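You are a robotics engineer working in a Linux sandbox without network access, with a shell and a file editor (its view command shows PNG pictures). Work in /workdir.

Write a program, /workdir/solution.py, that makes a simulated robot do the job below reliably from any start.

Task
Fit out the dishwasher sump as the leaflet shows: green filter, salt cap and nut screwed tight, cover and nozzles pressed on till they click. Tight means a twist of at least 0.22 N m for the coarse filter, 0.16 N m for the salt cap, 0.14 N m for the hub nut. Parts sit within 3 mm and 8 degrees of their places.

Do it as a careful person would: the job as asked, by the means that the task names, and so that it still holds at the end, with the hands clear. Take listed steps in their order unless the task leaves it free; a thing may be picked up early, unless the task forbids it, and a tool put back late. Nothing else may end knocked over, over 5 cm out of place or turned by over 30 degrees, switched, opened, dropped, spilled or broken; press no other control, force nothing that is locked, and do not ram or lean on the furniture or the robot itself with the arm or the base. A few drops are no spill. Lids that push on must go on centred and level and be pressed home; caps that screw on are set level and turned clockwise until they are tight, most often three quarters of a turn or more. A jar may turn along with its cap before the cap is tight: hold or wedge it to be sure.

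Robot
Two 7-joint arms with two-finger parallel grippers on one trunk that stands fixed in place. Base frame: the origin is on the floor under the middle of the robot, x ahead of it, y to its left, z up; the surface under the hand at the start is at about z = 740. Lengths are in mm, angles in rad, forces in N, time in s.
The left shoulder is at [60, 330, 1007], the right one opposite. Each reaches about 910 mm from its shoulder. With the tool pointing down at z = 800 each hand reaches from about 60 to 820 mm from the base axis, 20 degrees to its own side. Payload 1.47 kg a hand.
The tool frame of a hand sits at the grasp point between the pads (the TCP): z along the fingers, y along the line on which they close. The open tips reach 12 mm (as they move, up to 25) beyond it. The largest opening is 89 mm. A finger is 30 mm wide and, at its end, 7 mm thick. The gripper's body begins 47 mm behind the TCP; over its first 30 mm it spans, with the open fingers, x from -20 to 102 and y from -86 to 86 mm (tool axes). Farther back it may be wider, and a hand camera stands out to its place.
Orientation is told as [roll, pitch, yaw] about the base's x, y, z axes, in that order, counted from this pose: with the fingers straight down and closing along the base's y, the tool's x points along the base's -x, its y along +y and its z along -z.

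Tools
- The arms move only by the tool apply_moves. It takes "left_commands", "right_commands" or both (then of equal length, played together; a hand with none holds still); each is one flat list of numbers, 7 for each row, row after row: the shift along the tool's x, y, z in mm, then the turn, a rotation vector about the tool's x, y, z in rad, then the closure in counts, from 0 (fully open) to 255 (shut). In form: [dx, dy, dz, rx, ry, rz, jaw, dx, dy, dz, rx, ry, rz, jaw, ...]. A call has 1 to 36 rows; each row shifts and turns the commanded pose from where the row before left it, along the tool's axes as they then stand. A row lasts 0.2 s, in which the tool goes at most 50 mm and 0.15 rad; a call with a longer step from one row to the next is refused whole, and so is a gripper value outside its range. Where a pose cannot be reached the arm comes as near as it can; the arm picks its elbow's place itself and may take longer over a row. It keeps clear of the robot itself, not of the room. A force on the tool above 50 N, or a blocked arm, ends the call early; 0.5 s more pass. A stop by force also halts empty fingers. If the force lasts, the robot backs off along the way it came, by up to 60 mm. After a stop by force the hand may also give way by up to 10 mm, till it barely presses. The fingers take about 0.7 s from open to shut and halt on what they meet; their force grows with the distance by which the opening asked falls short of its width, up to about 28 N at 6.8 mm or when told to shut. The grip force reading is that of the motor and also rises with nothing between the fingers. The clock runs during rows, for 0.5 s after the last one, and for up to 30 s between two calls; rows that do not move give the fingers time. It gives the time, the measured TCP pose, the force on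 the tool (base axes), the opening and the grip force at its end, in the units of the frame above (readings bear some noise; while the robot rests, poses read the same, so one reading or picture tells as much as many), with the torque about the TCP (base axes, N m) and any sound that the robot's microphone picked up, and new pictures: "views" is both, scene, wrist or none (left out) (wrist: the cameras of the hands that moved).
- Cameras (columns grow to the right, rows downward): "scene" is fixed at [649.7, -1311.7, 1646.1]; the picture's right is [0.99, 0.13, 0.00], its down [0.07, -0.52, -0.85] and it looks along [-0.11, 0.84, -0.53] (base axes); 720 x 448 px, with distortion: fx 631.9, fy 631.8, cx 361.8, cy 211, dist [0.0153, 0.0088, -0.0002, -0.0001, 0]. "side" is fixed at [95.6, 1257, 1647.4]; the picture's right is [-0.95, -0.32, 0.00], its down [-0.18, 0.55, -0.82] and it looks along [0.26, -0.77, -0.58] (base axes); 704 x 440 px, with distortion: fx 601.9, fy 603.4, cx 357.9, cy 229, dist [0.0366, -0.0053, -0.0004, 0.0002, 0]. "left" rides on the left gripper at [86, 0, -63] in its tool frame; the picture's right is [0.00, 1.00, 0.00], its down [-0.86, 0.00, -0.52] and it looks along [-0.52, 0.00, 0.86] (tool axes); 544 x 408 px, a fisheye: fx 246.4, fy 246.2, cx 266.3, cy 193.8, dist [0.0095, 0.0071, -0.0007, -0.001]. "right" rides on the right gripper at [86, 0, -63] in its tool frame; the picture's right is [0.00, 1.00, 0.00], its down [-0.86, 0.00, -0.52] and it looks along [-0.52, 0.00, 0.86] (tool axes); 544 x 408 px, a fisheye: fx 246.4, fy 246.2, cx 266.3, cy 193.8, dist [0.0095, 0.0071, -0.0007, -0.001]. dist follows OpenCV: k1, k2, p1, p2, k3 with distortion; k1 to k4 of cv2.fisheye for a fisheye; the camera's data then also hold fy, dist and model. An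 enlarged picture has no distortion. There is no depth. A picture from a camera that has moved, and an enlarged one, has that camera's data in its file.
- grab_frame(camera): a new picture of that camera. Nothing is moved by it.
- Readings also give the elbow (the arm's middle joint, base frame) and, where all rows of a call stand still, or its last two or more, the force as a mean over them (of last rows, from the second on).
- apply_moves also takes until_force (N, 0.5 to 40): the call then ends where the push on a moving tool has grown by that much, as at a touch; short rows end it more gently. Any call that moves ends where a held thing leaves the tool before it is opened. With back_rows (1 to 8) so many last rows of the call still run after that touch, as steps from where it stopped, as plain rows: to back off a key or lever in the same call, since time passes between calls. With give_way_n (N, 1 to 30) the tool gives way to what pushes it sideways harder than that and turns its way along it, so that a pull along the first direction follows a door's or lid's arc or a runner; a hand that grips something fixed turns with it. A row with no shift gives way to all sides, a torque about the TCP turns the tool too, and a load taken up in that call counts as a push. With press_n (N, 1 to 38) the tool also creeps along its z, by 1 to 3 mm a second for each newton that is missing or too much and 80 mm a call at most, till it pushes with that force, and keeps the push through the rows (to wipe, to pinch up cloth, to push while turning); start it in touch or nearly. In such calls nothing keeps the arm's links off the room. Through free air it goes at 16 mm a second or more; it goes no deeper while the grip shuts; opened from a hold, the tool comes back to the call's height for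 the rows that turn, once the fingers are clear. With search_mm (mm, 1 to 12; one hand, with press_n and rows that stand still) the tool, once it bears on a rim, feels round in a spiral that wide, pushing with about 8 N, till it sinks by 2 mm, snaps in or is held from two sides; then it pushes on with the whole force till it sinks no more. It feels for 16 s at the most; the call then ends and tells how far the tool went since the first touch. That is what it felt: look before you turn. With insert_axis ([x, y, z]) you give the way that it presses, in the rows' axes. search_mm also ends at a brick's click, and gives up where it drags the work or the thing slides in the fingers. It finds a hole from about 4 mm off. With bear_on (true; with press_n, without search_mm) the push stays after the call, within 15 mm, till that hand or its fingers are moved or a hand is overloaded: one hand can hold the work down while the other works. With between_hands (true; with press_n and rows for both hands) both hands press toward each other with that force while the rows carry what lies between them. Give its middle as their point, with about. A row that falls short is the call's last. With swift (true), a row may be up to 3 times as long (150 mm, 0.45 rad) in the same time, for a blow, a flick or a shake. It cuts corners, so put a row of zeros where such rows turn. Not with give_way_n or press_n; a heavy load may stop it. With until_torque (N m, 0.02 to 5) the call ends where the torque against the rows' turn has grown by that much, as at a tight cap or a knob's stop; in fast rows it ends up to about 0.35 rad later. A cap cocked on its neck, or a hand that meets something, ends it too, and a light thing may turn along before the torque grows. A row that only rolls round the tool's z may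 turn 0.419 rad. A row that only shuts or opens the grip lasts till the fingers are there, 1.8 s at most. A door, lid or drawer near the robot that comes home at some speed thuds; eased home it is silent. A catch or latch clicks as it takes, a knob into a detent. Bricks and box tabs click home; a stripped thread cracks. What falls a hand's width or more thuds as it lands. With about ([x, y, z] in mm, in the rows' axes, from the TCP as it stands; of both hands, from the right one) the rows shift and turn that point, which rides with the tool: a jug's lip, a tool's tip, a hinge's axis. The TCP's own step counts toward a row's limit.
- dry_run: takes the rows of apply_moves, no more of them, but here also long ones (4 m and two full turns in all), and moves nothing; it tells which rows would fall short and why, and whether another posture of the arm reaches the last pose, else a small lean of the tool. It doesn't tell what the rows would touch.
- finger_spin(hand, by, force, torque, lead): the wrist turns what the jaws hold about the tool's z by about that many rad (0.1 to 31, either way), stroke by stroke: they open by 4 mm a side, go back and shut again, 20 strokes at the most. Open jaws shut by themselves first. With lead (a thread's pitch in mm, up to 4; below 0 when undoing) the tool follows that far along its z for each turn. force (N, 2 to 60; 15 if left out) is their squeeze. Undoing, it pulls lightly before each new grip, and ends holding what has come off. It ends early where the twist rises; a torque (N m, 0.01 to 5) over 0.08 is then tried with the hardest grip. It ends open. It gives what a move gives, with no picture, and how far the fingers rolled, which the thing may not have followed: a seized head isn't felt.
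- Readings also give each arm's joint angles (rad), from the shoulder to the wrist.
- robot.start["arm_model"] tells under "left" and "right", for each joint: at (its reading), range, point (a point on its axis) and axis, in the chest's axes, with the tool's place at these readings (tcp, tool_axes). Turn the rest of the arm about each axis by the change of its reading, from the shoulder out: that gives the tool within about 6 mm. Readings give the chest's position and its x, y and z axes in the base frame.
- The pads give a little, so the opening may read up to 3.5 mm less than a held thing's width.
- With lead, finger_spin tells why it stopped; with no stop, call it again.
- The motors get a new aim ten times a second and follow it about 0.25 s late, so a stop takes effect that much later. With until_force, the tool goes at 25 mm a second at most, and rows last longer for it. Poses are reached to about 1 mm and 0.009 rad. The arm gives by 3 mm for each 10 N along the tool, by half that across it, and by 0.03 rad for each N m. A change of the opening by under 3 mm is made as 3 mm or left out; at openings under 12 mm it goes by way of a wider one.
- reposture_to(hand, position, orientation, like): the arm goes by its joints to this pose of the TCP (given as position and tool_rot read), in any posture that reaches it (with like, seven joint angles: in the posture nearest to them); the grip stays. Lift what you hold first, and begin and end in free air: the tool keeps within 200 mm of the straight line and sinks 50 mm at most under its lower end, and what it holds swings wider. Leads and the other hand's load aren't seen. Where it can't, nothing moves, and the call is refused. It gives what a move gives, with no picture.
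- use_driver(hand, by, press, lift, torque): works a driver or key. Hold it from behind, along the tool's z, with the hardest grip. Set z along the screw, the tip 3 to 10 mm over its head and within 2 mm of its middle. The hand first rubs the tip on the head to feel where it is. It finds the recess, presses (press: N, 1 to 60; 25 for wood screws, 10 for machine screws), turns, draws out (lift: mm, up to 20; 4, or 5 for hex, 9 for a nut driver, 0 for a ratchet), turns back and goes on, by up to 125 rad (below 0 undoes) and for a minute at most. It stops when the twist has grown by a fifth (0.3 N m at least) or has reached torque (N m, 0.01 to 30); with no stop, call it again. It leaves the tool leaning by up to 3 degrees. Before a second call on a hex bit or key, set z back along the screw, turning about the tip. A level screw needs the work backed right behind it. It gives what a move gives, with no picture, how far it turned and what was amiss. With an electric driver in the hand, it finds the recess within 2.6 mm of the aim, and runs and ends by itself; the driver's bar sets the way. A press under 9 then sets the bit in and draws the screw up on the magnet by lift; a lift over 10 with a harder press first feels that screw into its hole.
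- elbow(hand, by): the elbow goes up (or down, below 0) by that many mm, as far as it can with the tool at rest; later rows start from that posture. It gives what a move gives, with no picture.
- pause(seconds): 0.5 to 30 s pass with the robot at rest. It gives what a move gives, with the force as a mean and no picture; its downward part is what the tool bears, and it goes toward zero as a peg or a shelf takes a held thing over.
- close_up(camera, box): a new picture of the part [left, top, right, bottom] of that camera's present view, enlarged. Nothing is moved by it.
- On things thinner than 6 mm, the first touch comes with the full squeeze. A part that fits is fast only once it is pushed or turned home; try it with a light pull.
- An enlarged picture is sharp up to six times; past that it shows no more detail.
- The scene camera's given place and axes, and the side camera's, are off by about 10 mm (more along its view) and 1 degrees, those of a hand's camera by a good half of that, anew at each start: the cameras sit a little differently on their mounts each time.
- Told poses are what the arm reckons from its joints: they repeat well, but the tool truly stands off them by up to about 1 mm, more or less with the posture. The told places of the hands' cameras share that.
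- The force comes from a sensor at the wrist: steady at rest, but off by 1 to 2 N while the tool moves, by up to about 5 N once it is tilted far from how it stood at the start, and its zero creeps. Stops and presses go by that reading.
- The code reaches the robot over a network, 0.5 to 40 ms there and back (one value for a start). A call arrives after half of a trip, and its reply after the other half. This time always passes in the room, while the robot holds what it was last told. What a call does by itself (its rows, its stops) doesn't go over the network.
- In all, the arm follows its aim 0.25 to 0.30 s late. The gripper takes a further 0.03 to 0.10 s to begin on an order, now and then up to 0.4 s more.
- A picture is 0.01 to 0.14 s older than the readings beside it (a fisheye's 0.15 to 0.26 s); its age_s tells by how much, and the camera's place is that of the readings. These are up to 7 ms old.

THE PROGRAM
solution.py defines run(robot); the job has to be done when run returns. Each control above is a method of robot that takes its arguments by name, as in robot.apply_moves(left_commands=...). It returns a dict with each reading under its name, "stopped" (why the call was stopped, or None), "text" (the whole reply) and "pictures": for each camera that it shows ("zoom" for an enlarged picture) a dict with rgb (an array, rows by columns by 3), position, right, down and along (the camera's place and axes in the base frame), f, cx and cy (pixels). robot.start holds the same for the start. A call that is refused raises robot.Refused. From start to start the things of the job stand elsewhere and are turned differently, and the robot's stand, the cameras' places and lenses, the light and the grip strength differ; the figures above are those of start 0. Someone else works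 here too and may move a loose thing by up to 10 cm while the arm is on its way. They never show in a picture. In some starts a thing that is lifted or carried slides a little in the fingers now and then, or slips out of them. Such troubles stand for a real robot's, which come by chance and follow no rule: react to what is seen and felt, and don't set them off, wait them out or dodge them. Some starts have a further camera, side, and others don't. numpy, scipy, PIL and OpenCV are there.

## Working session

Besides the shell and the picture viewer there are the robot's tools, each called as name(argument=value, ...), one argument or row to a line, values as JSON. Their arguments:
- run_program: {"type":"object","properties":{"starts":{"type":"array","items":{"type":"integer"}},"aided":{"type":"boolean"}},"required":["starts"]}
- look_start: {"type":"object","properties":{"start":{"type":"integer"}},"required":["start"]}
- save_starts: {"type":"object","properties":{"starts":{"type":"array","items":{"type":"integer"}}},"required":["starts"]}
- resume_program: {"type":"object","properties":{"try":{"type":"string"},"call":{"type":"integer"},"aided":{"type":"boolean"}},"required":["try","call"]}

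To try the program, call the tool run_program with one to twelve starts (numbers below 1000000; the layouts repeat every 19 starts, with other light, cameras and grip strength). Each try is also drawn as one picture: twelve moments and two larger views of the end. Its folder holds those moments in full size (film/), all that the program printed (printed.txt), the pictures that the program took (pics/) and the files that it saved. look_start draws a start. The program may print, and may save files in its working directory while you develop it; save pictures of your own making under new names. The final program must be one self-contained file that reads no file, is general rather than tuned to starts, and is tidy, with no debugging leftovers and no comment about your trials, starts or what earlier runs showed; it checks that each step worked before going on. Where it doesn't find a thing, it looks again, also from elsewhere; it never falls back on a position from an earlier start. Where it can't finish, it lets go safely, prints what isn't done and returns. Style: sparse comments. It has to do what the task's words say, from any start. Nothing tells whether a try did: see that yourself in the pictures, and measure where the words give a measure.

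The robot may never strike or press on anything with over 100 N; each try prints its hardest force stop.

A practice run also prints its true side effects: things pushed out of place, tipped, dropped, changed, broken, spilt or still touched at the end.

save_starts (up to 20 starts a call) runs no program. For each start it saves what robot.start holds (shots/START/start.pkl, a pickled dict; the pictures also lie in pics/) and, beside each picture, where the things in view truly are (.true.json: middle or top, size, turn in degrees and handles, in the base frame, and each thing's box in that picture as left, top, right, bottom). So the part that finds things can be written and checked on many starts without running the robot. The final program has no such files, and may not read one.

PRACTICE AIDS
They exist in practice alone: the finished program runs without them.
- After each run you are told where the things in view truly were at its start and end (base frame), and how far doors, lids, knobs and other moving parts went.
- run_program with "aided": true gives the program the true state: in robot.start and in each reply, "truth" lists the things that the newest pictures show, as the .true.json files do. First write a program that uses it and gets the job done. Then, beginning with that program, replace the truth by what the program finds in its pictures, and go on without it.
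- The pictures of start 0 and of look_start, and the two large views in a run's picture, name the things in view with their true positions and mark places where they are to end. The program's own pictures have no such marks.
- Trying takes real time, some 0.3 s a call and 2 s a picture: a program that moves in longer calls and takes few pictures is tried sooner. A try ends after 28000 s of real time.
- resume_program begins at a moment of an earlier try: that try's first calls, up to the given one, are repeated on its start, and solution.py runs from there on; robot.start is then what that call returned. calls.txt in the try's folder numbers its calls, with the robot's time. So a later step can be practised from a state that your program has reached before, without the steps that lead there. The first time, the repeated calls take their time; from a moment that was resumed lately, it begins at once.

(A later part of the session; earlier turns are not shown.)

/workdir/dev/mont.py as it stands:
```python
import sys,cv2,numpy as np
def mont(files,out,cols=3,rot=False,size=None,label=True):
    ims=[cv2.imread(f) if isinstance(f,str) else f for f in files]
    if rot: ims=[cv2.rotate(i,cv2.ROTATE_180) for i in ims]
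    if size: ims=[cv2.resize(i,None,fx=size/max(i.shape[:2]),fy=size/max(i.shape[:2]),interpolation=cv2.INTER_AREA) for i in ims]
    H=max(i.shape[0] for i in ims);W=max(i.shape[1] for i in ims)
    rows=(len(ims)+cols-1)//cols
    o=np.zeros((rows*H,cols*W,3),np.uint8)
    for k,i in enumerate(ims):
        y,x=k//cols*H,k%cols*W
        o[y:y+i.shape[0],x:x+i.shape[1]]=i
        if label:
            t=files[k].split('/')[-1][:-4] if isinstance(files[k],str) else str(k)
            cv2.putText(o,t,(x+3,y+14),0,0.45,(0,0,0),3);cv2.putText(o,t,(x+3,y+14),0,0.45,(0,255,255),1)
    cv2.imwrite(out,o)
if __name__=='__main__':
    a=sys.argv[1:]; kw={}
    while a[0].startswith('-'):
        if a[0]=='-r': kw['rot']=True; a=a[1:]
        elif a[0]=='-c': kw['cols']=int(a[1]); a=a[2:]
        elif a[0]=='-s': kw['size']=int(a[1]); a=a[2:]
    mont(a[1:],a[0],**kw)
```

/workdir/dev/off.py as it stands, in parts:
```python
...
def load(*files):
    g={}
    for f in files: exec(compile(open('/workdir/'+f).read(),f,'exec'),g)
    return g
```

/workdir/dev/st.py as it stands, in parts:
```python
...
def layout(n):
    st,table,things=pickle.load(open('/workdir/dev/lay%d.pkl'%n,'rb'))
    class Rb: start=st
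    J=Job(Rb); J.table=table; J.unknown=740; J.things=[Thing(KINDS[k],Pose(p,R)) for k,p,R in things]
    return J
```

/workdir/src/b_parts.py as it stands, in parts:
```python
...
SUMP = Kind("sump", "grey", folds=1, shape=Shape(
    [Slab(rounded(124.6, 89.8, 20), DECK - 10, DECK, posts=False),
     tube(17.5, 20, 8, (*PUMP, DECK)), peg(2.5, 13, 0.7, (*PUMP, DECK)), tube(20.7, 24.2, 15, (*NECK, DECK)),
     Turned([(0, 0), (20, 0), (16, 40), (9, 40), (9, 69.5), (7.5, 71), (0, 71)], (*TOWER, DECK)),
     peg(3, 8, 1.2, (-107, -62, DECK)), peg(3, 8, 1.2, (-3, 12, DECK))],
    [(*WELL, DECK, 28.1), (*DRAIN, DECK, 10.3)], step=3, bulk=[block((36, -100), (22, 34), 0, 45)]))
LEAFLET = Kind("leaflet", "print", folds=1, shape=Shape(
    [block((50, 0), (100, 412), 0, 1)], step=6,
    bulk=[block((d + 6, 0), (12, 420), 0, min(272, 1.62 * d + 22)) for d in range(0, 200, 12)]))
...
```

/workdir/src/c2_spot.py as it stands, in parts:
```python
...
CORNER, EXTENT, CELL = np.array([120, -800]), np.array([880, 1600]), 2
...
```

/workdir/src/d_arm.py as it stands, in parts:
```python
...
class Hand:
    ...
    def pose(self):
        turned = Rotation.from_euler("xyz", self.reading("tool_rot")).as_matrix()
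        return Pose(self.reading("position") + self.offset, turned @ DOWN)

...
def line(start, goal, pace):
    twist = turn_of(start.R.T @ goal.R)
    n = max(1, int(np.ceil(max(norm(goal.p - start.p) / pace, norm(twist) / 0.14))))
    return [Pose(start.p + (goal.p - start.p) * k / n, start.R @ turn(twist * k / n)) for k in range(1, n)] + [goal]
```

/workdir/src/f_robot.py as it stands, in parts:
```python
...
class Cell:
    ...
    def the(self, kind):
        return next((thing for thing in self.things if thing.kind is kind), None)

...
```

run_program(
  starts=[43,44,45,46,47,48,49,50],
)

```text
start 43: the program ran to its end; ended at 70 s after 47 calls; force stops 1, the hardest at 50 N; side effects: none; picture: runs/044_start43/film.png
truly, at the start (base frame, mm): dishwasher sump middle [399.0, -78.0, 805.0], turned -90.0 degrees; pump impeller middle [576.0, -69.0, 750.0], turned 153.0 degrees; check valve middle [468.0, -234.0, 754.0], turned 6.0 degrees; sieve plate middle [582.0, 319.0, 759.0], turned 35.0 degrees; fine filter middle [419.0, 428.0, 770.0], turned 2.0 degrees; bearing ring middle [418.0, -443.0, 757.0], turned -89.0 degrees; spare spray arm middle [396.0, -612.0, 753.0], turned -166.0 degrees; pump cover middle [296.0, 165.0, 760.0], turned 19.0 degrees; coarse filter middle [354.0, 244.0, 778.0], turned -20.0 degrees; salt cap middle [263.0, 361.0, 757.0], turned 174.0 degrees; hub nut middle [258.0, -307.0, 753.0], turned 127.0 degrees; orange nozzle middle [244.0, -201.0, 749.0], turned 161.0 degrees; teal nozzle middle [212.0, -366.0, 749.0], turned 141.0 degrees; teal nozzle middle [418.0, -519.0, 757.0], turned 48.0 degrees; teal nozzle middle [361.0, -246.0, 749.0], turned -1.0 degrees; teal nozzle middle [267.0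, -102.0, 749.0], turned 8.0 degrees
truly, at the end (base frame, mm): dishwasher sump middle [399.0, -78.0, 805.0], turned -90.0 degrees; pump impeller middle [576.0, -69.0, 750.0], turned 153.0 degrees; check valve middle [468.0, -234.0, 754.0], turned 6.0 degrees; sieve plate middle [582.0, 319.0, 759.0], turned 35.0 degrees; fine filter middle [419.0, 428.0, 770.0], turned 2.0 degrees; bearing ring middle [418.0, -443.0, 757.0], turned -89.0 degrees; spare spray arm middle [396.0, -612.0, 753.0], turned -166.0 degrees; pump cover middle [296.0, 165.0, 760.0], turned 19.0 degrees; coarse filter middle [354.0, 244.0, 778.0], turned -20.0 degrees; salt cap middle [263.0, 361.0, 757.0], turned 174.0 degrees; hub nut middle [258.0, -307.0, 753.0], turned 127.0 degrees; orange nozzle middle [244.0, -201.0, 749.0], turned 161.0 degrees; teal nozzle middle [212.0, -366.0, 749.0], turned 141.0 degrees; teal nozzle middle [418.0, -519.0, 757.0], turned 48.0 degrees; teal nozzle middle [361.0, -246.0, 749.0], turned -1.0 degrees; teal nozzle middle [267.0, -102.0, 749.0], turned 8.0 degrees
Setback: the left hand fell short of its goal.
Setback: the left hand fell short of its goal.
Setback: the left arm was stopped on its way.
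Gave up: the left arm was stopped on its way. Not done: check valve, impeller, pump cover, salt cap, sieve plate, fine filter, coarse filter, bearing ring, spray arm, hub nut, teal nozzle, teal nozzle, teal nozzle, teal nozzle, orange nozzle, orange nozzle.

start 44: the program ran to its end; ended at 1300 s after 994 calls; force stops 0; side effects: sump jet is still touched; picture: runs/044_start44/film.png
truly, at the start (base frame, mm): dishwasher sump middle [440.0, -11.0, 805.0], turned 85.0 degrees; pump impeller middle [471.0, 487.0, 756.0], turned 67.0 degrees; check valve middle [361.0, 217.0, 762.0], turned 139.0 degrees; sieve plate middle [492.0, 381.0, 764.0], turned -87.0 degrees; fine filter middle [288.0, 180.0, 774.0], turned 97.0 degrees; bearing ring middle [427.0, -297.0, 757.0], turned -89.0 degrees; spare spray arm middle [373.0, -450.0, 755.0], turned 142.0 degrees; pump cover middle [267.0, 67.0, 752.0], turned -143.0 degrees; coarse filter middle [381.0, 376.0, 778.0], turned -53.0 degrees; salt cap middle [240.0, 284.0, 757.0], turned 134.0 degrees; hub nut middle [253.0, -5.0, 748.0], turned -72.0 degrees; orange nozzle middle [383.0, -237.0, 757.0], turned -110.0 degrees; teal nozzle middle [314.0, -303.0, 757.0], turned 48.0 degrees; teal nozzle middle [263.0, -251.0, 757.0], turned 159.0 degrees; teal nozzle middle [479.0, -255.0, 757.0], turned -118.0 degrees; teal nozzle middle [520.0, -206.0, 757.0], turned 162.0 degrees
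truly, at the end (base frame, mm): dishwasher sump middle [440.0, -11.0, 805.0], turned 85.0 degrees; pump impeller middle [486.0, 22.0, 810.0], turned -19.0 degrees; check valve middle [491.0, 77.0, 804.0], turned 133.0 degrees; sieve plate middle [449.0, -67.0, 809.0], turned 85.0 degrees; fine filter middle [449.0, -67.0, 784.0], turned 155.0 degrees; bearing ring middle [380.0, -7.0, 842.0], turned -43.0 degrees; spare spray arm middle [380.0, -7.0, 853.0], turned -95.0 degrees; pump cover middle [486.0, 21.0, 813.0], turned -129.0 degrees; coarse filter middle [449.0, -67.0, 804.0], turned -97.0 degrees; salt cap middle [393.0, 75.0, 809.0], turned -63.0 degrees; hub nut middle [380.0, -6.0, 870.0], turned 96.0 degrees; orange nozzle middle [401.0, -238.0, 757.0], turned 90.0 degrees; teal nozzle middle [318.0, -302.0, 757.0], turned 11.0 degrees; teal nozzle middle [262.0, -247.0, 861.0], turned 114.0 degrees; teal nozzle middle [385.0, 48.0, 863.0], turned 171.0 degrees; teal nozzle middle [376.0, -61.0, 863.0], turned -69.0 degrees
Setback: the robot refused a move (it found no way there; nothing moved).
Setback: the robot refused a move (it found no way there; nothing moved).
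Setback: the left hand fell short of its goal.
Setback: the left hand fell short of its goal.
Setback: the left hand fell short of its goal.
Setback: the left hand fell short of its goal.
Setback: the left hand fell short of its goal.
Setback: the left hand fell short of its goal.
Gave up: the left hand fell short of its goal. Not done: teal nozzle, teal nozzle, orange nozzle, orange nozzle.
Setback: the left hand fell short of its goal.
Setback: the left hand fell short of its goal.
Setback: the left hand fell short of its goal.
The hands could not be drawn back.

start 45: the program ran to its end; ended at 1957 s after 1416 calls; force stops 0; side effects: none; picture: runs/044_start45/film.png
truly, at the start (base frame, mm): dishwasher sump middle [606.0, 50.0, 805.0], turned 91.0 degrees; pump impeller middle [595.0, 298.0, 758.0], turned -17.0 degrees; check valve middle [664.0, 232.0, 754.0], turned 5.0 degrees; sieve plate middle [705.0, 449.0, 764.0], turned 76.0 degrees; fine filter middle [538.0, 539.0, 778.0], turned -95.0 degrees; bearing ring middle [610.0, -255.0, 757.0], turned -90.0 degrees; spare spray arm middle [671.0, -345.0, 756.0], turned -6.0 degrees; pump cover middle [440.0, 449.0, 758.0], turned -34.0 degrees; coarse filter middle [587.0, 404.0, 778.0], turned -96.0 degrees; salt cap middle [520.0, 336.0, 757.0], turned 83.0 degrees; hub nut middle [743.0, 118.0, 748.0], turned -84.0 degrees; orange nozzle middle [571.0, -439.0, 749.0], turned 123.0 degrees; teal nozzle middle [608.0, -151.0, 757.0], turned 148.0 degrees; teal nozzle middle [744.0, -109.0, 749.0], turned -14.0 degrees; teal nozzle middle [523.0, -412.0, 749.0], turned 103.0 degrees; teal nozzle middle [403.0, -272.0, 749.0], turned -180.0 degrees
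truly, at the end (base frame, mm): dishwasher sump middle [606.0, 50.0, 805.0], turned 91.0 degrees; pump impeller middle [648.0, 87.0, 810.0], turned -30.0 degrees; check valve middle [647.0, 143.0, 804.0], turned 5.0 degrees; sieve plate middle [620.0, -4.0, 809.0], turned 91.0 degrees; fine filter middle [620.0, -5.0, 784.0], turned -165.0 degrees; bearing ring middle [546.0, 49.0, 842.0], turned -74.0 degrees; spare spray arm middle [546.0, 49.0, 853.0], turned 91.0 degrees; pump cover middle [648.0, 87.0, 813.0], turned -86.0 degrees; coarse filter middle [620.0, -4.0, 804.0], turned -90.0 degrees; salt cap middle [551.0, 132.0, 809.0], turned -125.0 degrees; hub nut middle [546.0, 49.0, 870.0], turned 14.0 degrees; orange nozzle middle [548.0, -86.0, 863.0], turned -101.0 degrees; teal nozzle middle [547.0, -6.0, 863.0], turned 133.0 degrees; teal nozzle middle [545.0, 104.0, 863.0], turned -176.0 degrees; teal nozzle middle [547.0, -46.0, 863.0], turned 128.0 degrees; teal nozzle middle [544.0, 144.0, 863.0], turned 158.0 degrees
Setback: no way was found to take the hub nut.
Setback: no way was found to take the hub nut.
Setback: no way was found to take the hub nut.

start 46: the program ran to its end; ended at 1659 s after 1281 calls; force stops 0; side effects: none; picture: runs/044_start46/film.png
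truly, at the start (base frame, mm): dishwasher sump middle [470.0, 61.0, 805.0], turned -30.0 degrees; pump impeller middle [464.0, 265.0, 758.0], turned 159.0 degrees; check valve middle [278.0, 89.0, 754.0], turned -99.0 degrees; sieve plate middle [656.0, 372.0, 754.0], turned 54.0 degrees; fine filter middle [393.0, 577.0, 770.0], turned -76.0 degrees; bearing ring middle [463.0, -274.0, 757.0], turned -87.0 degrees; spare spray arm middle [442.0, -405.0, 756.0], turned -7.0 degrees; pump cover middle [281.0, 257.0, 757.0], turned -165.0 degrees; coarse filter middle [430.0, 375.0, 778.0], turned -90.0 degrees; salt cap middle [306.0, 480.0, 757.0], turned -166.0 degrees; hub nut middle [492.0, -164.0, 756.0], turned 153.0 degrees; orange nozzle middle [367.0, -142.0, 749.0], turned 178.0 degrees; teal nozzle middle [258.0, -183.0, 749.0], turned 26.0 degrees; teal nozzle middle [343.0, -227.0, 757.0], turned -162.0 degrees; teal nozzle middle [264.0, -257.0, 749.0], turned 123.0 degrees; teal nozzle middle [257.0, -39.0, 749.0], turned -32.0 degrees
truly, at the end (base frame, mm): dishwasher sump middle [470.0, 61.0, 805.0], turned -29.0 degrees; pump impeller middle [480.0, 6.0, 810.0], turned 118.0 degrees; check valve middle [528.0, -21.0, 804.0], turned -89.0 degrees; sieve plate middle [415.0, 77.0, 809.0], turned -29.0 degrees; fine filter middle [415.0, 77.0, 784.0], turned -150.0 degrees; bearing ring middle [499.0, 114.0, 842.0], turned -52.0 degrees; spare spray arm middle [499.0, 114.0, 853.0], turned -29.0 degrees; pump cover middle [480.0, 6.0, 813.0], turned 145.0 degrees; coarse filter middle [415.0, 77.0, 804.0], turned -31.0 degrees; salt cap middle [567.0, 68.0, 809.0], turned -47.0 degrees; hub nut middle [499.0, 114.0, 870.0], turned 3.0 degrees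; orange nozzle middle [381.0, 179.0, 863.0], turned -156.0 degrees; teal nozzle middle [582.0, 68.0, 863.0], turned -119.0 degrees; teal nozzle middle [547.0, 87.0, 863.0], turned -16.0 degrees; teal nozzle middle [416.0, 160.0, 863.0], turned 22.0 degrees; teal nozzle middle [451.0, 140.0, 863.0], turned 61.0 degrees
Setback: the robot refused a move (it found no way there; nothing moved).

start 47: the program ran to its end; ended at 1548 s after 1208 calls; force stops 0; side effects: none; picture: runs/044_start47/film.png
truly, at the start (base frame, mm): dishwasher sump middle [527.0, 148.0, 805.0], turned -91.0 degrees; pump impeller middle [632.0, 320.0, 758.0], turned -99.0 degrees; check valve middle [469.0, 315.0, 762.0], turned -139.0 degrees; sieve plate middle [677.0, 499.0, 757.0], turned -97.0 degrees; fine filter middle [475.0, 576.0, 776.0], turned 67.0 degrees; bearing ring middle [524.0, -200.0, 757.0], turned -90.0 degrees; spare spray arm middle [602.0, -412.0, 748.0], turned 169.0 degrees; pump cover middle [380.0, 366.0, 760.0], turned -145.0 degrees; coarse filter middle [444.0, 452.0, 778.0], turned -94.0 degrees; salt cap middle [353.0, 479.0, 757.0], turned 119.0 degrees; hub nut middle [431.0, -25.0, 748.0], turned 24.0 degrees; orange nozzle middle [342.0, -202.0, 749.0], turned 179.0 degrees; teal nozzle middle [367.0, 65.0, 749.0], turned 112.0 degrees; teal nozzle middle [365.0, 28.0, 749.0], turned -92.0 degrees; teal nozzle middle [488.0, -156.0, 757.0], turned -171.0 degrees; teal nozzle middle [448.0, -265.0, 757.0], turned -157.0 degrees
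truly, at the end (base frame, mm): dishwasher sump middle [528.0, 148.0, 805.0], turned -91.0 degrees; pump impeller middle [484.0, 114.0, 810.0], turned -122.0 degrees; check valve middle [483.0, 58.0, 804.0], turned -170.0 degrees; sieve plate middle [516.0, 204.0, 809.0], turned -91.0 degrees; fine filter middle [516.0, 204.0, 784.0], turned 6.0 degrees; bearing ring middle [588.0, 146.0, 842.0], turned -61.0 degrees; spare spray arm middle [588.0, 147.0, 853.0], turned -91.0 degrees; pump cover middle [484.0, 113.0, 813.0], turned -173.0 degrees; coarse filter middle [516.0, 204.0, 804.0], turned -92.0 degrees; salt cap middle [580.0, 65.0, 809.0], turned -137.0 degrees; hub nut middle [588.0, 147.0, 870.0], turned -117.0 degrees; orange nozzle middle [591.0, 281.0, 863.0], turned 154.0 degrees; teal nozzle middle [589.0, 201.0, 863.0], turned 175.0 degrees; teal nozzle middle [586.0, 92.0, 863.0], turned -161.0 degrees; teal nozzle middle [586.0, 52.0, 863.0], turned -122.0 degrees; teal nozzle middle [590.0, 241.0, 863.0], turned 40.0 degrees

start 48: the program ran to its end; ended at 1850 s after 1417 calls; force stops 0; side effects: none; picture: runs/044_start48/film.png
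truly, at the start (base frame, mm): dishwasher sump middle [475.0, -26.0, 805.0], turned -5.0 degrees; pump impeller middle [685.0, 194.0, 750.0], turned 170.0 degrees; check valve middle [533.0, 177.0, 762.0], turned 11.0 degrees; sieve plate middle [441.0, 384.0, 757.0], turned -29.0 degrees; fine filter middle [302.0, 412.0, 775.0], turned 109.0 degrees; bearing ring middle [481.0, -338.0, 757.0], turned -89.0 degrees; spare spray arm middle [472.0, -428.0, 756.0], turned 1.0 degrees; pump cover middle [569.0, 301.0, 760.0], turned -149.0 degrees; coarse filter middle [419.0, 260.0, 778.0], turned -93.0 degrees; salt cap middle [268.0, 262.0, 755.0], turned 120.0 degrees; hub nut middle [299.0, -156.0, 748.0], turned -162.0 degrees; orange nozzle middle [573.0, -260.0, 757.0], turned 19.0 degrees; teal nozzle middle [291.0, -33.0, 749.0], turned 122.0 degrees; teal nozzle middle [440.0, -528.0, 749.0], turned 61.0 degrees; teal nozzle middle [546.0, -515.0, 749.0], turned -16.0 degrees; teal nozzle middle [561.0, -366.0, 757.0], turned -124.0 degrees
truly, at the end (base frame, mm): dishwasher sump middle [475.0, -26.0, 805.0], turned -5.0 degrees; pump impeller middle [507.0, -71.0, 810.0], turned 142.0 degrees; check valve middle [563.0, -78.0, 804.0], turned -10.0 degrees; sieve plate middle [419.0, -33.0, 809.0], turned 175.0 degrees; fine filter middle [420.0, -34.0, 784.0], turned 32.0 degrees; bearing ring middle [481.0, 34.0, 842.0], turned -54.0 degrees; spare spray arm middle [481.0, 34.0, 853.0], turned -5.0 degrees; pump cover middle [507.0, -72.0, 813.0], turned 172.0 degrees; coarse filter middle [419.0, -33.0, 804.0], turned -7.0 degrees; salt cap middle [562.0, 20.0, 809.0], turned -107.0 degrees; hub nut middle [481.0, 34.0, 870.0], turned 43.0 degrees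; orange nozzle middle [616.0, 23.0, 863.0], turned -80.0 degrees; teal nozzle middle [427.0, 39.0, 863.0], turned 82.0 degrees; teal nozzle middle [576.0, 26.0, 863.0], turned -95.0 degrees; teal nozzle middle [387.0, 42.0, 863.0], turned -7.0 degrees; teal nozzle middle [536.0, 30.0, 863.0], turned -96.0 degrees
Setback: the robot refused a move (it found no way there; nothing moved).
Setback: the robot refused a move (it found no way there; nothing moved).
Setback: the robot refused a move (it found no way there; nothing moved).
Setback: the robot refused a move (it found no way there; nothing moved).
Setback: the robot refused a move (it found no way there; nothing moved).
Setback: the robot refused a move (it found no way there; nothing moved).

start 49: the program ran to its end; ended at 1628 s after 1252 calls; force stops 0; side effects: none; picture: runs/044_start49/film.png
truly, at the start (base frame, mm): dishwasher sump middle [537.0, -77.0, 805.0], turned -87.0 degrees; pump impeller middle [695.0, 170.0, 750.0], turned 98.0 degrees; check valve middle [309.0, 334.0, 751.0], turned 70.0 degrees; sieve plate middle [600.0, 260.0, 764.0], turned -90.0 degrees; fine filter middle [423.0, 424.0, 770.0], turned -125.0 degrees; bearing ring middle [531.0, -426.0, 757.0], turned -89.0 degrees; spare spray arm middle [562.0, -543.0, 756.0], turned 172.0 degrees; pump cover middle [587.0, 374.0, 758.0], turned -111.0 degrees; coarse filter middle [498.0, 245.0, 778.0], turned -99.0 degrees; salt cap middle [371.0, 189.0, 757.0], turned -167.0 degrees; hub nut middle [465.0, -260.0, 748.0], turned 93.0 degrees; orange nozzle middle [386.0, -203.0, 749.0], turned -105.0 degrees; teal nozzle middle [603.0, -415.0, 757.0], turned -12.0 degrees; teal nozzle middle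 [323.0, -490.0, 749.0], turned 102.0 degrees; teal nozzle middle [560.0, -260.0, 749.0], turned -37.0 degrees; teal nozzle middle [332.0, -156.0, 749.0], turned -180.0 degrees
truly, at the end (base frame, mm): dishwasher sump middle [537.0, -77.0, 805.0], turned -87.0 degrees; pump impeller middle [496.0, -115.0, 810.0], turned 63.0 degrees; check valve middle [498.0, -171.0, 804.0], turned 160.0 degrees; sieve plate middle [521.0, -22.0, 809.0], turned 93.0 degrees; fine filter middle [520.0, -22.0, 784.0], turned -177.0 degrees; bearing ring middle [596.0, -73.0, 842.0], turned -54.0 degrees; spare spray arm middle [596.0, -73.0, 853.0], turned -86.0 degrees; pump cover middle [496.0, -115.0, 813.0], turned 177.0 degrees; coarse filter middle [521.0, -22.0, 804.0], turned -88.0 degrees; salt cap middle [595.0, -156.0, 809.0], turned -58.0 degrees; hub nut middle [597.0, -74.0, 870.0], turned -76.0 degrees; orange nozzle middle [588.0, 61.0, 863.0], turned 61.0 degrees; teal nozzle middle [590.0, 21.0, 863.0], turned 148.0 degrees; teal nozzle middle [602.0, -168.0, 863.0], turned -117.0 degrees; teal nozzle middle [593.0, -19.0, 863.0], turned 159.0 degrees; teal nozzle middle [600.0, -128.0, 863.0], turned -163.0 degrees
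Setback: the teal nozzle can't be fitted with this grip.

start 50: the program ran to its end; ended at 1326 s after 943 calls; force stops 0; side effects: none; picture: runs/044_start50/film.png
truly, at the start (base frame, mm): dishwasher sump middle [515.0, 10.0, 805.0], turned -90.0 degrees; pump impeller middle [657.0, 137.0, 750.0], turned -23.0 degrees; check valve middle [361.0, 36.0, 754.0], turned 170.0 degrees; sieve plate middle [626.0, 301.0, 761.0], turned -88.0 degrees; fine filter middle [484.0, 235.0, 778.0], turned 120.0 degrees; bearing ring middle [513.0, -340.0, 757.0], turned -94.0 degrees; spare spray arm middle [495.0, -419.0, 756.0], turned 169.0 degrees; pump cover middle [366.0, 384.0, 760.0], turned 69.0 degrees; coarse filter middle [501.0, 339.0, 778.0], turned -99.0 degrees; salt cap middle [362.0, 493.0, 755.0], turned 46.0 degrees; hub nut middle [655.0, 79.0, 748.0], turned -49.0 degrees; orange nozzle middle [364.0, -20.0, 749.0], turned 21.0 degrees; teal nozzle middle [410.0, -300.0, 757.0], turned 133.0 degrees; teal nozzle middle [516.0, -486.0, 749.0], turned 93.0 degrees; teal nozzle middle [605.0, -361.0, 757.0], turned 14.0 degrees; teal nozzle middle [359.0, -96.0, 749.0], turned 121.0 degrees
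truly, at the end (base frame, mm): dishwasher sump middle [515.0, 10.0, 805.0], turned -90.0 degrees; pump impeller middle [472.0, -26.0, 810.0], turned -43.0 degrees; check valve middle [472.0, -81.0, 804.0], turned 165.0 degrees; sieve plate middle [502.0, 65.0, 809.0], turned -90.0 degrees; fine filter middle [502.0, 65.0, 784.0], turned 95.0 degrees; bearing ring middle [575.0, 10.0, 842.0], turned -68.0 degrees; spare spray arm middle [575.0, 9.0, 853.0], turned -91.0 degrees; pump cover middle [472.0, -26.0, 813.0], turned 26.0 degrees; coarse filter middle [502.0, 65.0, 804.0], turned -91.0 degrees; salt cap middle [569.0, -72.0, 809.0], turned 171.0 degrees; hub nut middle [685.0, 136.0, 748.0], turned 140.0 degrees; orange nozzle middle [380.0, 160.0, 749.0], turned -60.0 degrees; teal nozzle middle [410.0, -300.0, 757.0], turned 133.0 degrees; teal nozzle middle [516.0, -486.0, 749.0], turned 93.0 degrees; teal nozzle middle [605.0, -361.0, 757.0], turned 14.0 degrees; teal nozzle middle [380.0, -139.0, 749.0], turned 90.0 degrees
Setback: the hub nut is no longer where it was.
Setback: the hub nut is no longer where it was.
Setback: the hub nut is no longer where it was.
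Setback: the hub nut is no longer where it was.
Setback: the hub nut is no longer where it was.
Setback: the hub nut is no longer where it was.
Setback: the robot refused a move (it found no way there; nothing moved).
Setback: the hub nut slipped from the fingers.
Setback: no free way was found for the left hand.
Setback: no free way was found for the left hand.
Gave up: no free way was found for the left hand. Not done: hub nut, teal nozzle, teal nozzle, teal nozzle, teal nozzle, orange nozzle, orange nozzle.
Setback: no free way was found for the left hand.
Setback: no free way was found for the left hand.
Setback: no free way was found for the left hand.
The hands could not be drawn back.
```

```bash
cd /workdir; cut -c1-220 runs/044_start43/log.txt | tail -42
```

```text
  11   15.2       . l repos 0  [ 545.6  459.2 1066.8] F [-1.   0.5 -0.4] Tz 0.05 w 88.9 head pan, tilt: [-0.223, 1.082]
  12   16.1       . l apply 2  [ 545.3  460.  1042.9] F [-1.   0.5 -0.1] Tz 0.04 w 88.9 head pan, tilt: [-0.223, 1.082]
  13   17.3       . pause head pan, tilt: [-0.223, 1.082]
  15   18.6       . l apply 2  [ 545.3  459.6 1066.8] F [-0.9  0.1 -0.4] Tz 0.03 w 88.9 head pan, tilt: [-0.223, 1.082]
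  16   21.3       . l repos 0  [ 683.4  512.7 1068.3] F [-0.7 -1.3  1.8] Tz -0.05 w 88.5 head pan, tilt: [-0.223, 1.082]
  17   22.2       . l apply 2  [ 684.5  516.4 1063.2] F [-0.5 -1.7 14.9] Tz 0.06 w 87.8 head pan, tilt: [-0.223, 1.082]
  18   23.0       . l apply 1  [ 684.8  517.7 1062.6] F [ 1.7  0.3 27.6] Tz 0.03 w 87.0 head pan, tilt: [-0.223, 1.082]
  18   23.0   ! SETBACK in survey the left hand fell short of its goal
  18   23.0 > withdraw 
  19   26.8       . l repos 0  [ 250.2  519.9 1059.9] F [ 0.1 -0.2  0.1] Tz -0.01 w 88.9 head pan, tilt: [-0.223, 1.082]
  19   26.8 > survey 
  20   28.0       . l apply 2  [ 250.   519.9 1066.7] F [ 0.1  0.2 -0.1] Tz 0.0 w 88.9 head pan, tilt: [-0.223, 1.082]
  21   30.0       . l repos 0  [ 368.1  466.3 1067.1] F [-1.   0.5 -0.1] Tz 0.03 w 88.9 head pan, tilt: [-0.223, 1.082]
  22   31.0       . l apply 2  [ 368.2  466.6 1042.6] F [-0.9  0.2 -0.1] Tz 0.04 w 88.9 head pan, tilt: [-0.223, 1.082]
  23   32.1       . pause head pan, tilt: [-0.223, 1.082]
  25   33.4       . l apply 2  [ 368.1  466.3 1067.5] F [-0.6  0.5  0. ] Tz 0.0 w 88.9 head pan, tilt: [-0.223, 1.082]
  26   35.6       . l repos 0  [ 544.1  459.3 1068.3] F [-1.1  0.3  0.1] Tz 0.03 w 88.9 head pan, tilt: [-0.223, 1.082]
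  27   37.4       . l apply 2  [ 545.2  459.6 1042.5] F [-0.9  0.3 -0.3] Tz 0.03 w 88.9 head pan, tilt: [-0.223, 1.082]
  28   38.5       . pause head pan, tilt: [-0.223, 1.082]
  30   39.9       . l apply 2  [ 544.7  459.3 1067.2] F [-0.8  0.3 -0.5] Tz 0.03 w 88.9 head pan, tilt: [-0.223, 1.082]
  31   42.5       . l repos 0  [ 683.9  513.8 1068.4] F [ 0.1 -1.9  2. ] Tz -0.01 w 88.5 head pan, tilt: [-0.223, 1.082]
  32   43.5       . l apply 2  [ 684.6  514.4 1063.5] F [-1.1 -1.2 14.1] Tz 0.09 w 88.2 head pan, tilt: [-0.223, 1.082]
  33   44.2       . l apply 1  [ 684.5  516.8 1062.5] F [ 0.7 -0.1 26.3] Tz 0.09 w 87.0 head pan, tilt: [-0.223, 1.082]
  33   44.2   ! SETBACK in survey the left hand fell short of its goal
  33   44.2 > withdraw 
  34   48.1       . l repos 0  [ 250.   520.1 1060.2] F [-0.1  0.1  0. ] Tz 0.0 w 88.9 head pan, tilt: [-0.223, 1.082]
  34   48.1 > survey 
  35   49.2       . l apply 2  [ 250.   520.  1067.3] F [ 0.1  0.1 -0.1] Tz 0.0 w 88.9 head pan, tilt: [-0.223, 1.082]
  36   54.9       . l repos 0  [ 292.5  573.6 1067.2] F [0.6 0.  0.2] Tz 0.03 w 88.9 head pan, tilt: [-0.223, 1.082]
  37   55.9       . l apply 2  [ 292.   573.7 1042.6] F [0.6 0.1 0.5] Tz 0.04 w 88.9 head pan, tilt: [-0.223, 1.082]
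  38   57.0       . pause head pan, tilt: [-0.223, 1.082]
  40   58.3       . l apply 2  [ 292.3  573.5 1067.6] F [0.6 0.1 0.3] Tz 0.03 w 88.9 head pan, tilt: [-0.223, 1.082]
  41   60.9       . l repos 0  [ 580.9  545.  1067.1] F [0.7 0.8 0.5] Tz -0.02 w 88.9 head pan, tilt: [-0.223, 1.082]
  42   62.0       . l apply 2  [ 580.7  544.9 1042.2] F [0.7 0.8 0.1] Tz 0.0 w 88.9 head pan, tilt: [-0.223, 1.082]
  43   63.1       . pause head pan, tilt: [-0.223, 1.082]
  45   64.6       . l apply 2  [ 580.8  545.  1067.7] F [0.5 0.8 0.2] Tz -0.01 w 88.9 head pan, tilt: [-0.223, 1.082]
  46   65.8       . l repos 0  [ 635.5  532.3 1065.3] F [1.4 0.7 2.2] Tz -0.07 w 88.9 head pan, tilt: [-0.223, 1.082] / stops so far: 1, the hardest at 50 N / stopped (left hand): the force on the tool passed its limit a
  46   65.8   ! SETBACK in survey the left arm was stopped on its way
  46   65.8 > withdraw 
  46   65.8 > withdraw 
  47   69.6       . l repos 0  [ 249.6  520.2 1060.2] F [ 0.3  0.3 -0.4] Tz 0.0 w 88.9 head pan, tilt: [-0.223, 1.082] / stops so far: 1, the hardest at 50 N
  47   69.6 END cpu 3
```

View /workdir/runs/044_start43/film.png

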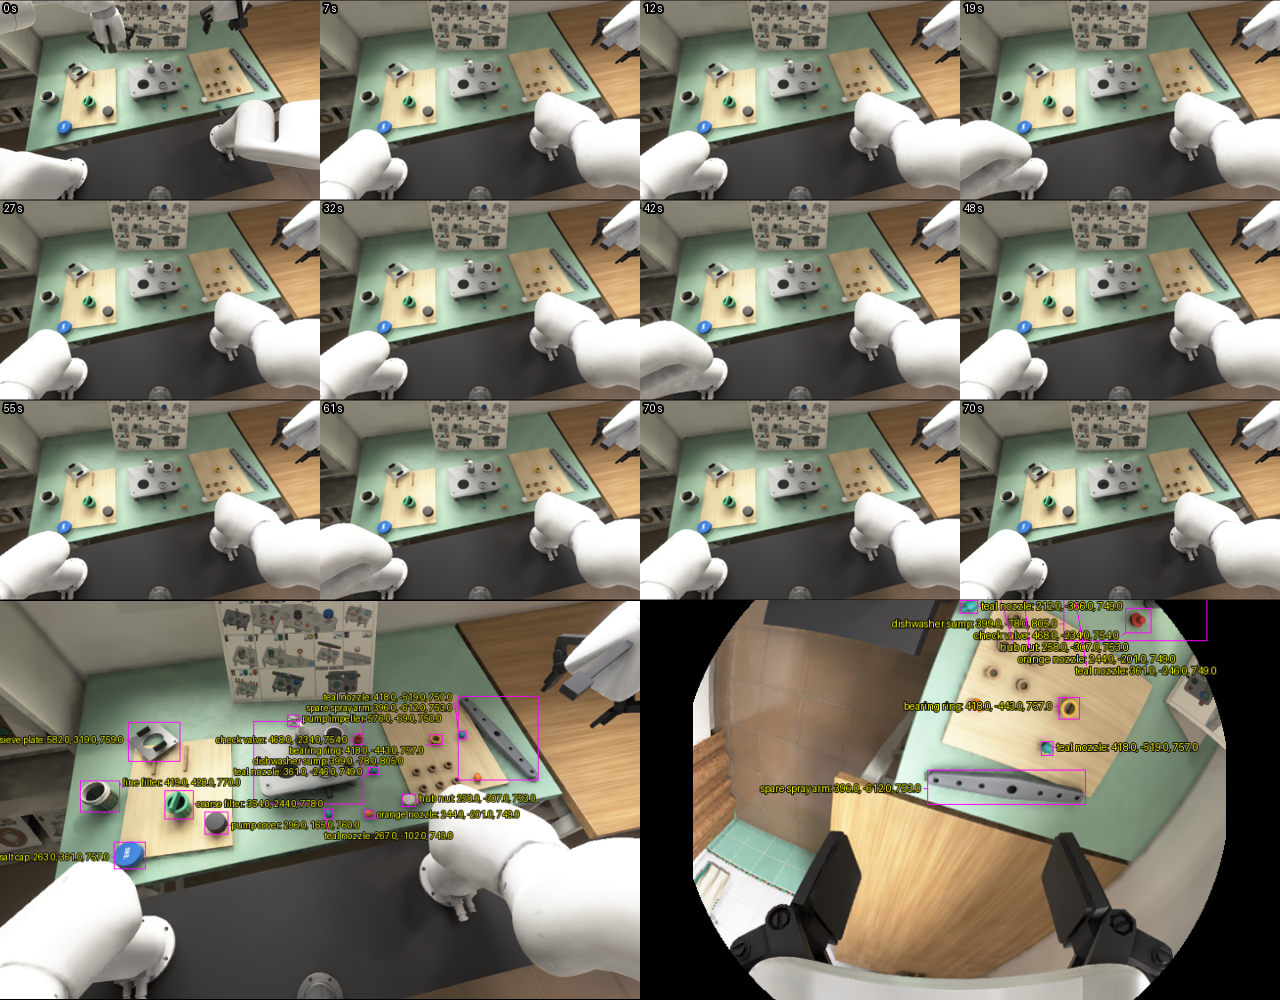

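```bash
cd /workdir; ls runs/044_start43/pics | head; ./py - <<'E'
import pickle,cv2,numpy as np
from mont import mont
d=pickle.load(open('runs/044_start43/dev.pkl','rb')); st=d['start']; print([k for k in st if k not in('text',)]); print(list(st['pictures'])); print(st['text'][:1200])
ims=[cv2.resize(p['rgb'][:,:,::-1],(640,420)) for p in st['pictures'].values()]
while len(ims)<4: ims.append(0*ims[0])
cv2.imwrite('/tmp/top.png',np.vstack([np.hstack(ims[:2]),np.hstack(ims[2:4])]))
for k,p in st['pictures'].items(): print(k,{a:b for a,b in p.items() if a!='rgb'})
E
```

```text
000_left.json
000_left.png
000_right.json
000_right.png
000_scene.json
000_scene.png
000_side.json
000_side.png
011_zoom.json
011_zoom.png
['stopped', 'time', 'left_position', 'left_tool_rot', 'left_ft_force', 'left_torque', 'left_gripper_width', 'left_grip_force', 'left_joint angles', 'left_elbow', 'right_position', 'right_tool_rot', 'right_ft_force', 'right_torque', 'right_gripper_width', 'right_grip_force', 'right_joint angles', 'right_elbow', 'chest position', 'chest axes', 'head pan, tilt', 'pictures', 'arm_model']
['scene', 'right', 'left', 'side']
time: 0.0
left_position: [459.7, 57.2, 996.2]
left_tool_rot: [0.0, -0.002, 0.004]
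left_ft_force: [0.0, 0.0, 0.0]
left_torque: [0.0, 0.0, 0.0]
left_gripper_width: 88.9
left_grip_force: 0.1
left_joint angles: [0.497, 0.028, 0.103, 1.923, -0.003, 1.189, -2.538]
left_elbow: [111.0, 296.0, 1297.8]
right_position: [388.0, -322.8, 1079.0]
right_tool_rot: [-0.002, 0.0, 0.002]
right_ft_force: [0.0, 0.0, 0.0]
right_torque: [0.0, 0.0, 0.0]
right_gripper_width: 88.9
right_grip_force: 0.0
right_joint angles: [1.018, -0.724, -0.674, 2.171, -0.428, 1.578, -2.665]
right_elbow: [1.9, -486.0, 1254.2]
chest position: [0.0, -0.1, 1006.9]
chest axes: [[1.0, 0.0004, 0.0], [-0.0004, 1.0, 0.0], [0.0, 0.0, 1.0]]
head pan, tilt: [-0.223, 1.082]
scene {'position': array([ -32.3,  -15.8, 1474. ]), 'right': array([-0.2217, -0.9751,  0.    ]), 'down': array([-0.8607,  0.1957, -0.47  ]), 'along': array([ 0.4583, -0.1042, -0.8826]), 'f': 357.4, 'cx': 361.8, 'cy': 211.0, 'fy': 357.3, 'dist': array([ 0.0153,  0.0088, -0.0002, -0.0001,  0.    ]), 'model': 'radial', 'age_s': 0.023}
right {'position': array([ 302.9, -323.8, 1143.3]), 'right': array([-0.0035,  1.    , -0.0012]), 'down': array([0.856 , 0.0037, 0.517 ]), 'along': array([ 5.17e-01,  7.00e-04, -8.56e-01]), 'f': 246.4, 'cx': 266.3, 'cy': 193.8, 'fy': 246.2, 'dist': array([ 0.0095,  0.0071, -0.0007, -0.001 ]), 'model': 'fisheye', 'age_s': 0.186}
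left {'position': array([ 372.2,   56.4, 1059.5]), 'right': array([-5.6e-03,  1.0e+00, -4.0e-04]), 'down': array([0.8549, 0.005 , 0.5188]), 'along': array([ 0.5188,  0.0025, -0.8549]), 'f': 246.4, 'cx': 266.3, 'cy': 193.8, 'fy': 246.2, 'dist': array([ 0.0095,  0.0071, -0.0007, -0.001 ]), 'model': 'fisheye', 'age_s': 0.188}
side {'position': array([  212.5, -1672.9,  1792.1]), 'right': array([ 0.9982, -0.0604,  0.    ]), 'down': array([-0.0328, -0.5413, -0.8402]), 'along': array([ 0.0508,  0.8386, -0.5423]), 'f': 601.9, 'cx': 357.9, 'cy': 229.0, 'fy': 603.4, 'dist': array([ 0.0366, -0.0053, -0.0004,  0.0002,  0.    ]), 'model': 'radial', 'age_s': 0.123}
```

View /tmp/top.png

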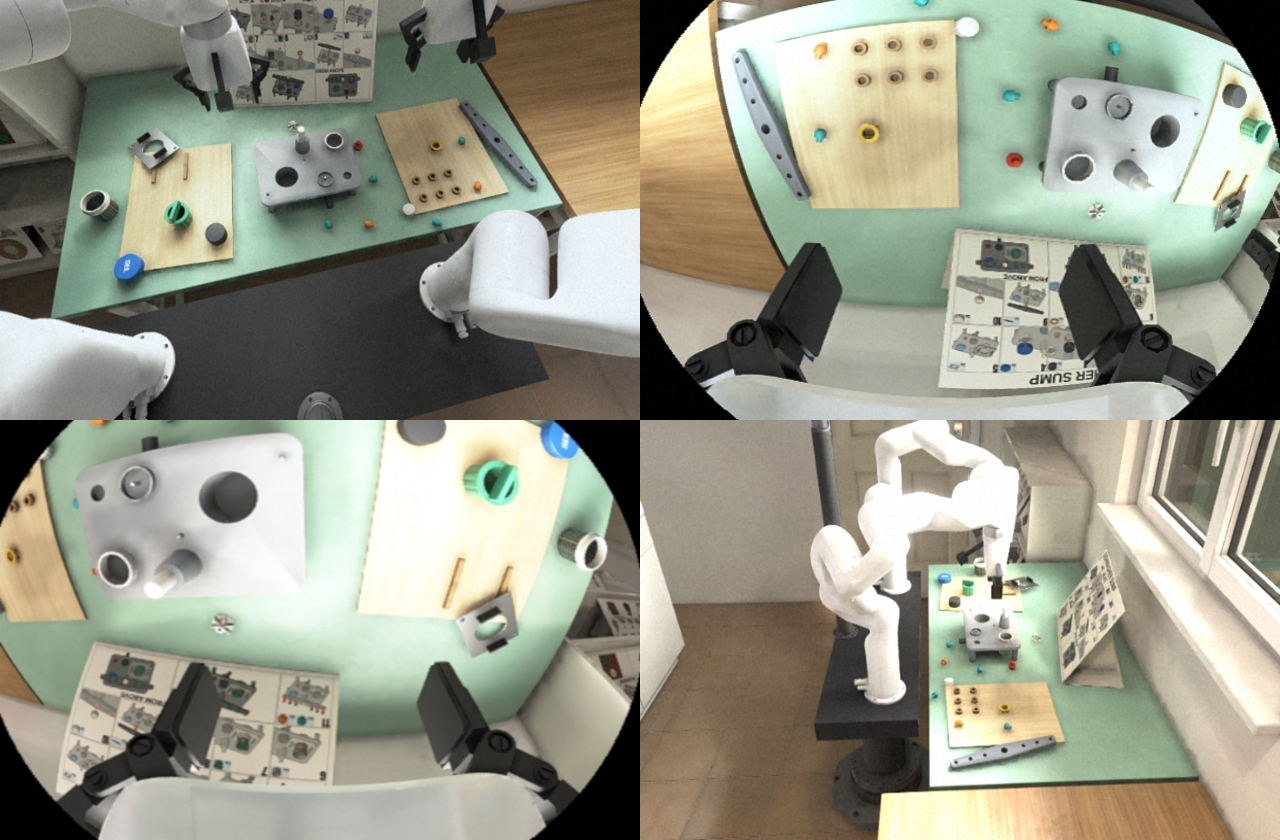

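```bash
cd /workdir; cat > /tmp/room.py <<'E'
from st import *
def cam(p):
    R=np.c_[p['right'],p['down'],p['along']]
    def f(P):
        q=(np.asarray(P,float)-p['position'])@R; return p['f']*q[...,:2]/q[...,2:]+[p['cx'],p['cy']]
    return f
for n in range(19):
    J=layout(n); c=CORNER+CELL*np.argwhere(J.table); s=J.the(SUMP).pose.p; l=J.the(LEAFLET).pose.p
    st=pickle.load(open('/workdir/shots/%d/start.pkl'%n,'rb'))
    print(n,'table x',c[:,0].min(),c[:,0].max(),'y',c[:,1].min(),c[:,1].max(),'sump',s[:2].round(),'leaflet',l[:2].round(),{k:np.round(p['position']).astype(int).tolist() for k,p in st['pictures'].items() if k in('scene','side')})
E
./py /tmp/room.py
```

```text
0 table x 292 952 y -504 720 sump [526. 110.] leaflet [737.  78.] {'scene': [650, -1312, 1646], 'side': [96, 1257, 1647]}
1 table x 288 938 y -608 626 sump [501.  18.] leaflet [738. -15.] {'scene': [519, 150, 2241], 'side': [204, 1287, 1356]}
2 table x 282 940 y -558 680 sump [514.  75.] leaflet [740.  74.] {'scene': [932, -66, 1888], 'side': [39, 1438, 1179]}
3 table x 234 942 y -562 680 sump [492.  80.] leaflet [686.  58.] {'scene': [796, -1062, 1764], 'side': [-375, 1568, 1143]}
4 table x 388 946 y -712 534 sump [648. -99.] leaflet [832. -53.] {'scene': [100, 1088, 1698], 'side': [816, 205, 2003]}
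5 table x 194 892 y -702 526 sump [411. -77.] leaflet [ 649. -112.] {'scene': [-30, -14, 1476], 'side': [405, -1775, 1423]}
6 table x 192 894 y -606 624 sump [428.  -9.] leaflet [636.  48.] {'scene': [-27, -6, 1478], 'side': [506, -1449, 1660]}
7 table x 372 930 y -560 684 sump [593.  49.] leaflet [794.   6.] {'scene': [953, -981, 1737], 'side': [-217, 1275, 1739]}
8 table x 242 946 y -560 678 sump [478.  71.] leaflet [692.  34.] {'scene': [714, -241, 2140], 'side': [-1058, 1482, 1187]}
9 table x 286 960 y -508 728 sump [539. 149.] leaflet [708.  66.] {'scene': [873, 328, 1868], 'side': [-169, 1471, 1432]}
10 table x 224 956 y -690 586 sump [477. -16.] leaflet [686. -79.] {'scene': [-23, 2, 1481], 'side': [614, 779, 1638]}
11 table x 288 948 y -712 600 sump [551. -77.] leaflet [748. -86.] {'scene': [844, -631, 2001], 'side': [-176, 1172, 1696]}
12 table x 288 936 y -612 626 sump [526.  10.] leaflet [720.  34.] {'scene': [867, 89, 1898], 'side': [-61, 1334, 1440]}
13 table x 386 940 y -610 630 sump [597.  -4.] leaflet [840.  -2.] {'scene': [1053, -750, 1804], 'side': [104, 1166, 1805]}
14 table x 290 926 y -562 680 sump [474.  62.] leaflet [735.  83.] {'scene': [978, 224, 1822], 'side': [-24, -1714, 1828]}
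15 table x 292 934 y -506 724 sump [527. 109.] leaflet [698. 138.] {'scene': [661, 218, 2115], 'side': [-113, 1560, 1038]}
16 table x 338 950 y -706 530 sump [600. -78.] leaflet [ 776. -103.] {'scene': [718, 93, 2088], 'side': [-110, 1361, 1197]}
17 table x 334 934 y -660 580 sump [573. -30.] leaflet [780. -92.] {'scene': [918, -1091, 1790], 'side': [-180, 1477, 1983]}
18 table x 328 936 y -662 580 sump [584.  -9.] leaflet [764. -56.] {'scene': [663, -125, 2200], 'side': [-298, 1437, 1060]}
```

```bash
cd /workdir; cat > /tmp/room2.py <<'E'
from st import *
import sys
def cam(p):
    R=np.c_[p['right'],p['down'],p['along']]
    def f(P):
        q=(np.asarray(P,float)-p['position'])@R; return p['f']*q[...,:2]/q[...,2:]+[p['cx'],p['cy']]
    return f
def box(im,f,lo,hi,col):
    C=np.array(list(itertools.product(*zip(lo,hi))))
    for i in range(8):
        for b in (1,2,4):
            if not i&b: cv2.line(im,tuple((2*f(C[i])).astype(int)),tuple((2*f(C[i+b])).astype(int)),col,1,cv2.LINE_AA)
ims=[]
for n,k,x0,yl in ((0,'scene',292,724),(5,'side',194,526),(8,'scene',242,678),(12,'side',288,626)):
    p=pickle.load(open('/workdir/shots/%d/start.pkl'%n,'rb'))['pictures'][k]; f=cam(p)
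    im=cv2.resize(p['rgb'][:,:,::-1],None,fx=2,fy=2,interpolation=cv2.INTER_CUBIC)
    box(im,f,(x0,yl-1235,739),(x0+700,yl,740),(0,0,255))
    box(im,f,(x0+420,yl+40,740),(x0+700,yl+800,1060),(255,0,0))
    box(im,f,(x0+640,yl-1300,930),(x0+800,yl-100,960),(0,200,0))
    ims.append(cv2.resize(im,(780,486),interpolation=cv2.INTER_AREA))
cv2.imwrite('/tmp/top.png',np.vstack([np.hstack(ims[:2]),np.hstack(ims[2:4])]))
E
./py /tmp/room2.py
```

```text
(no output)
```

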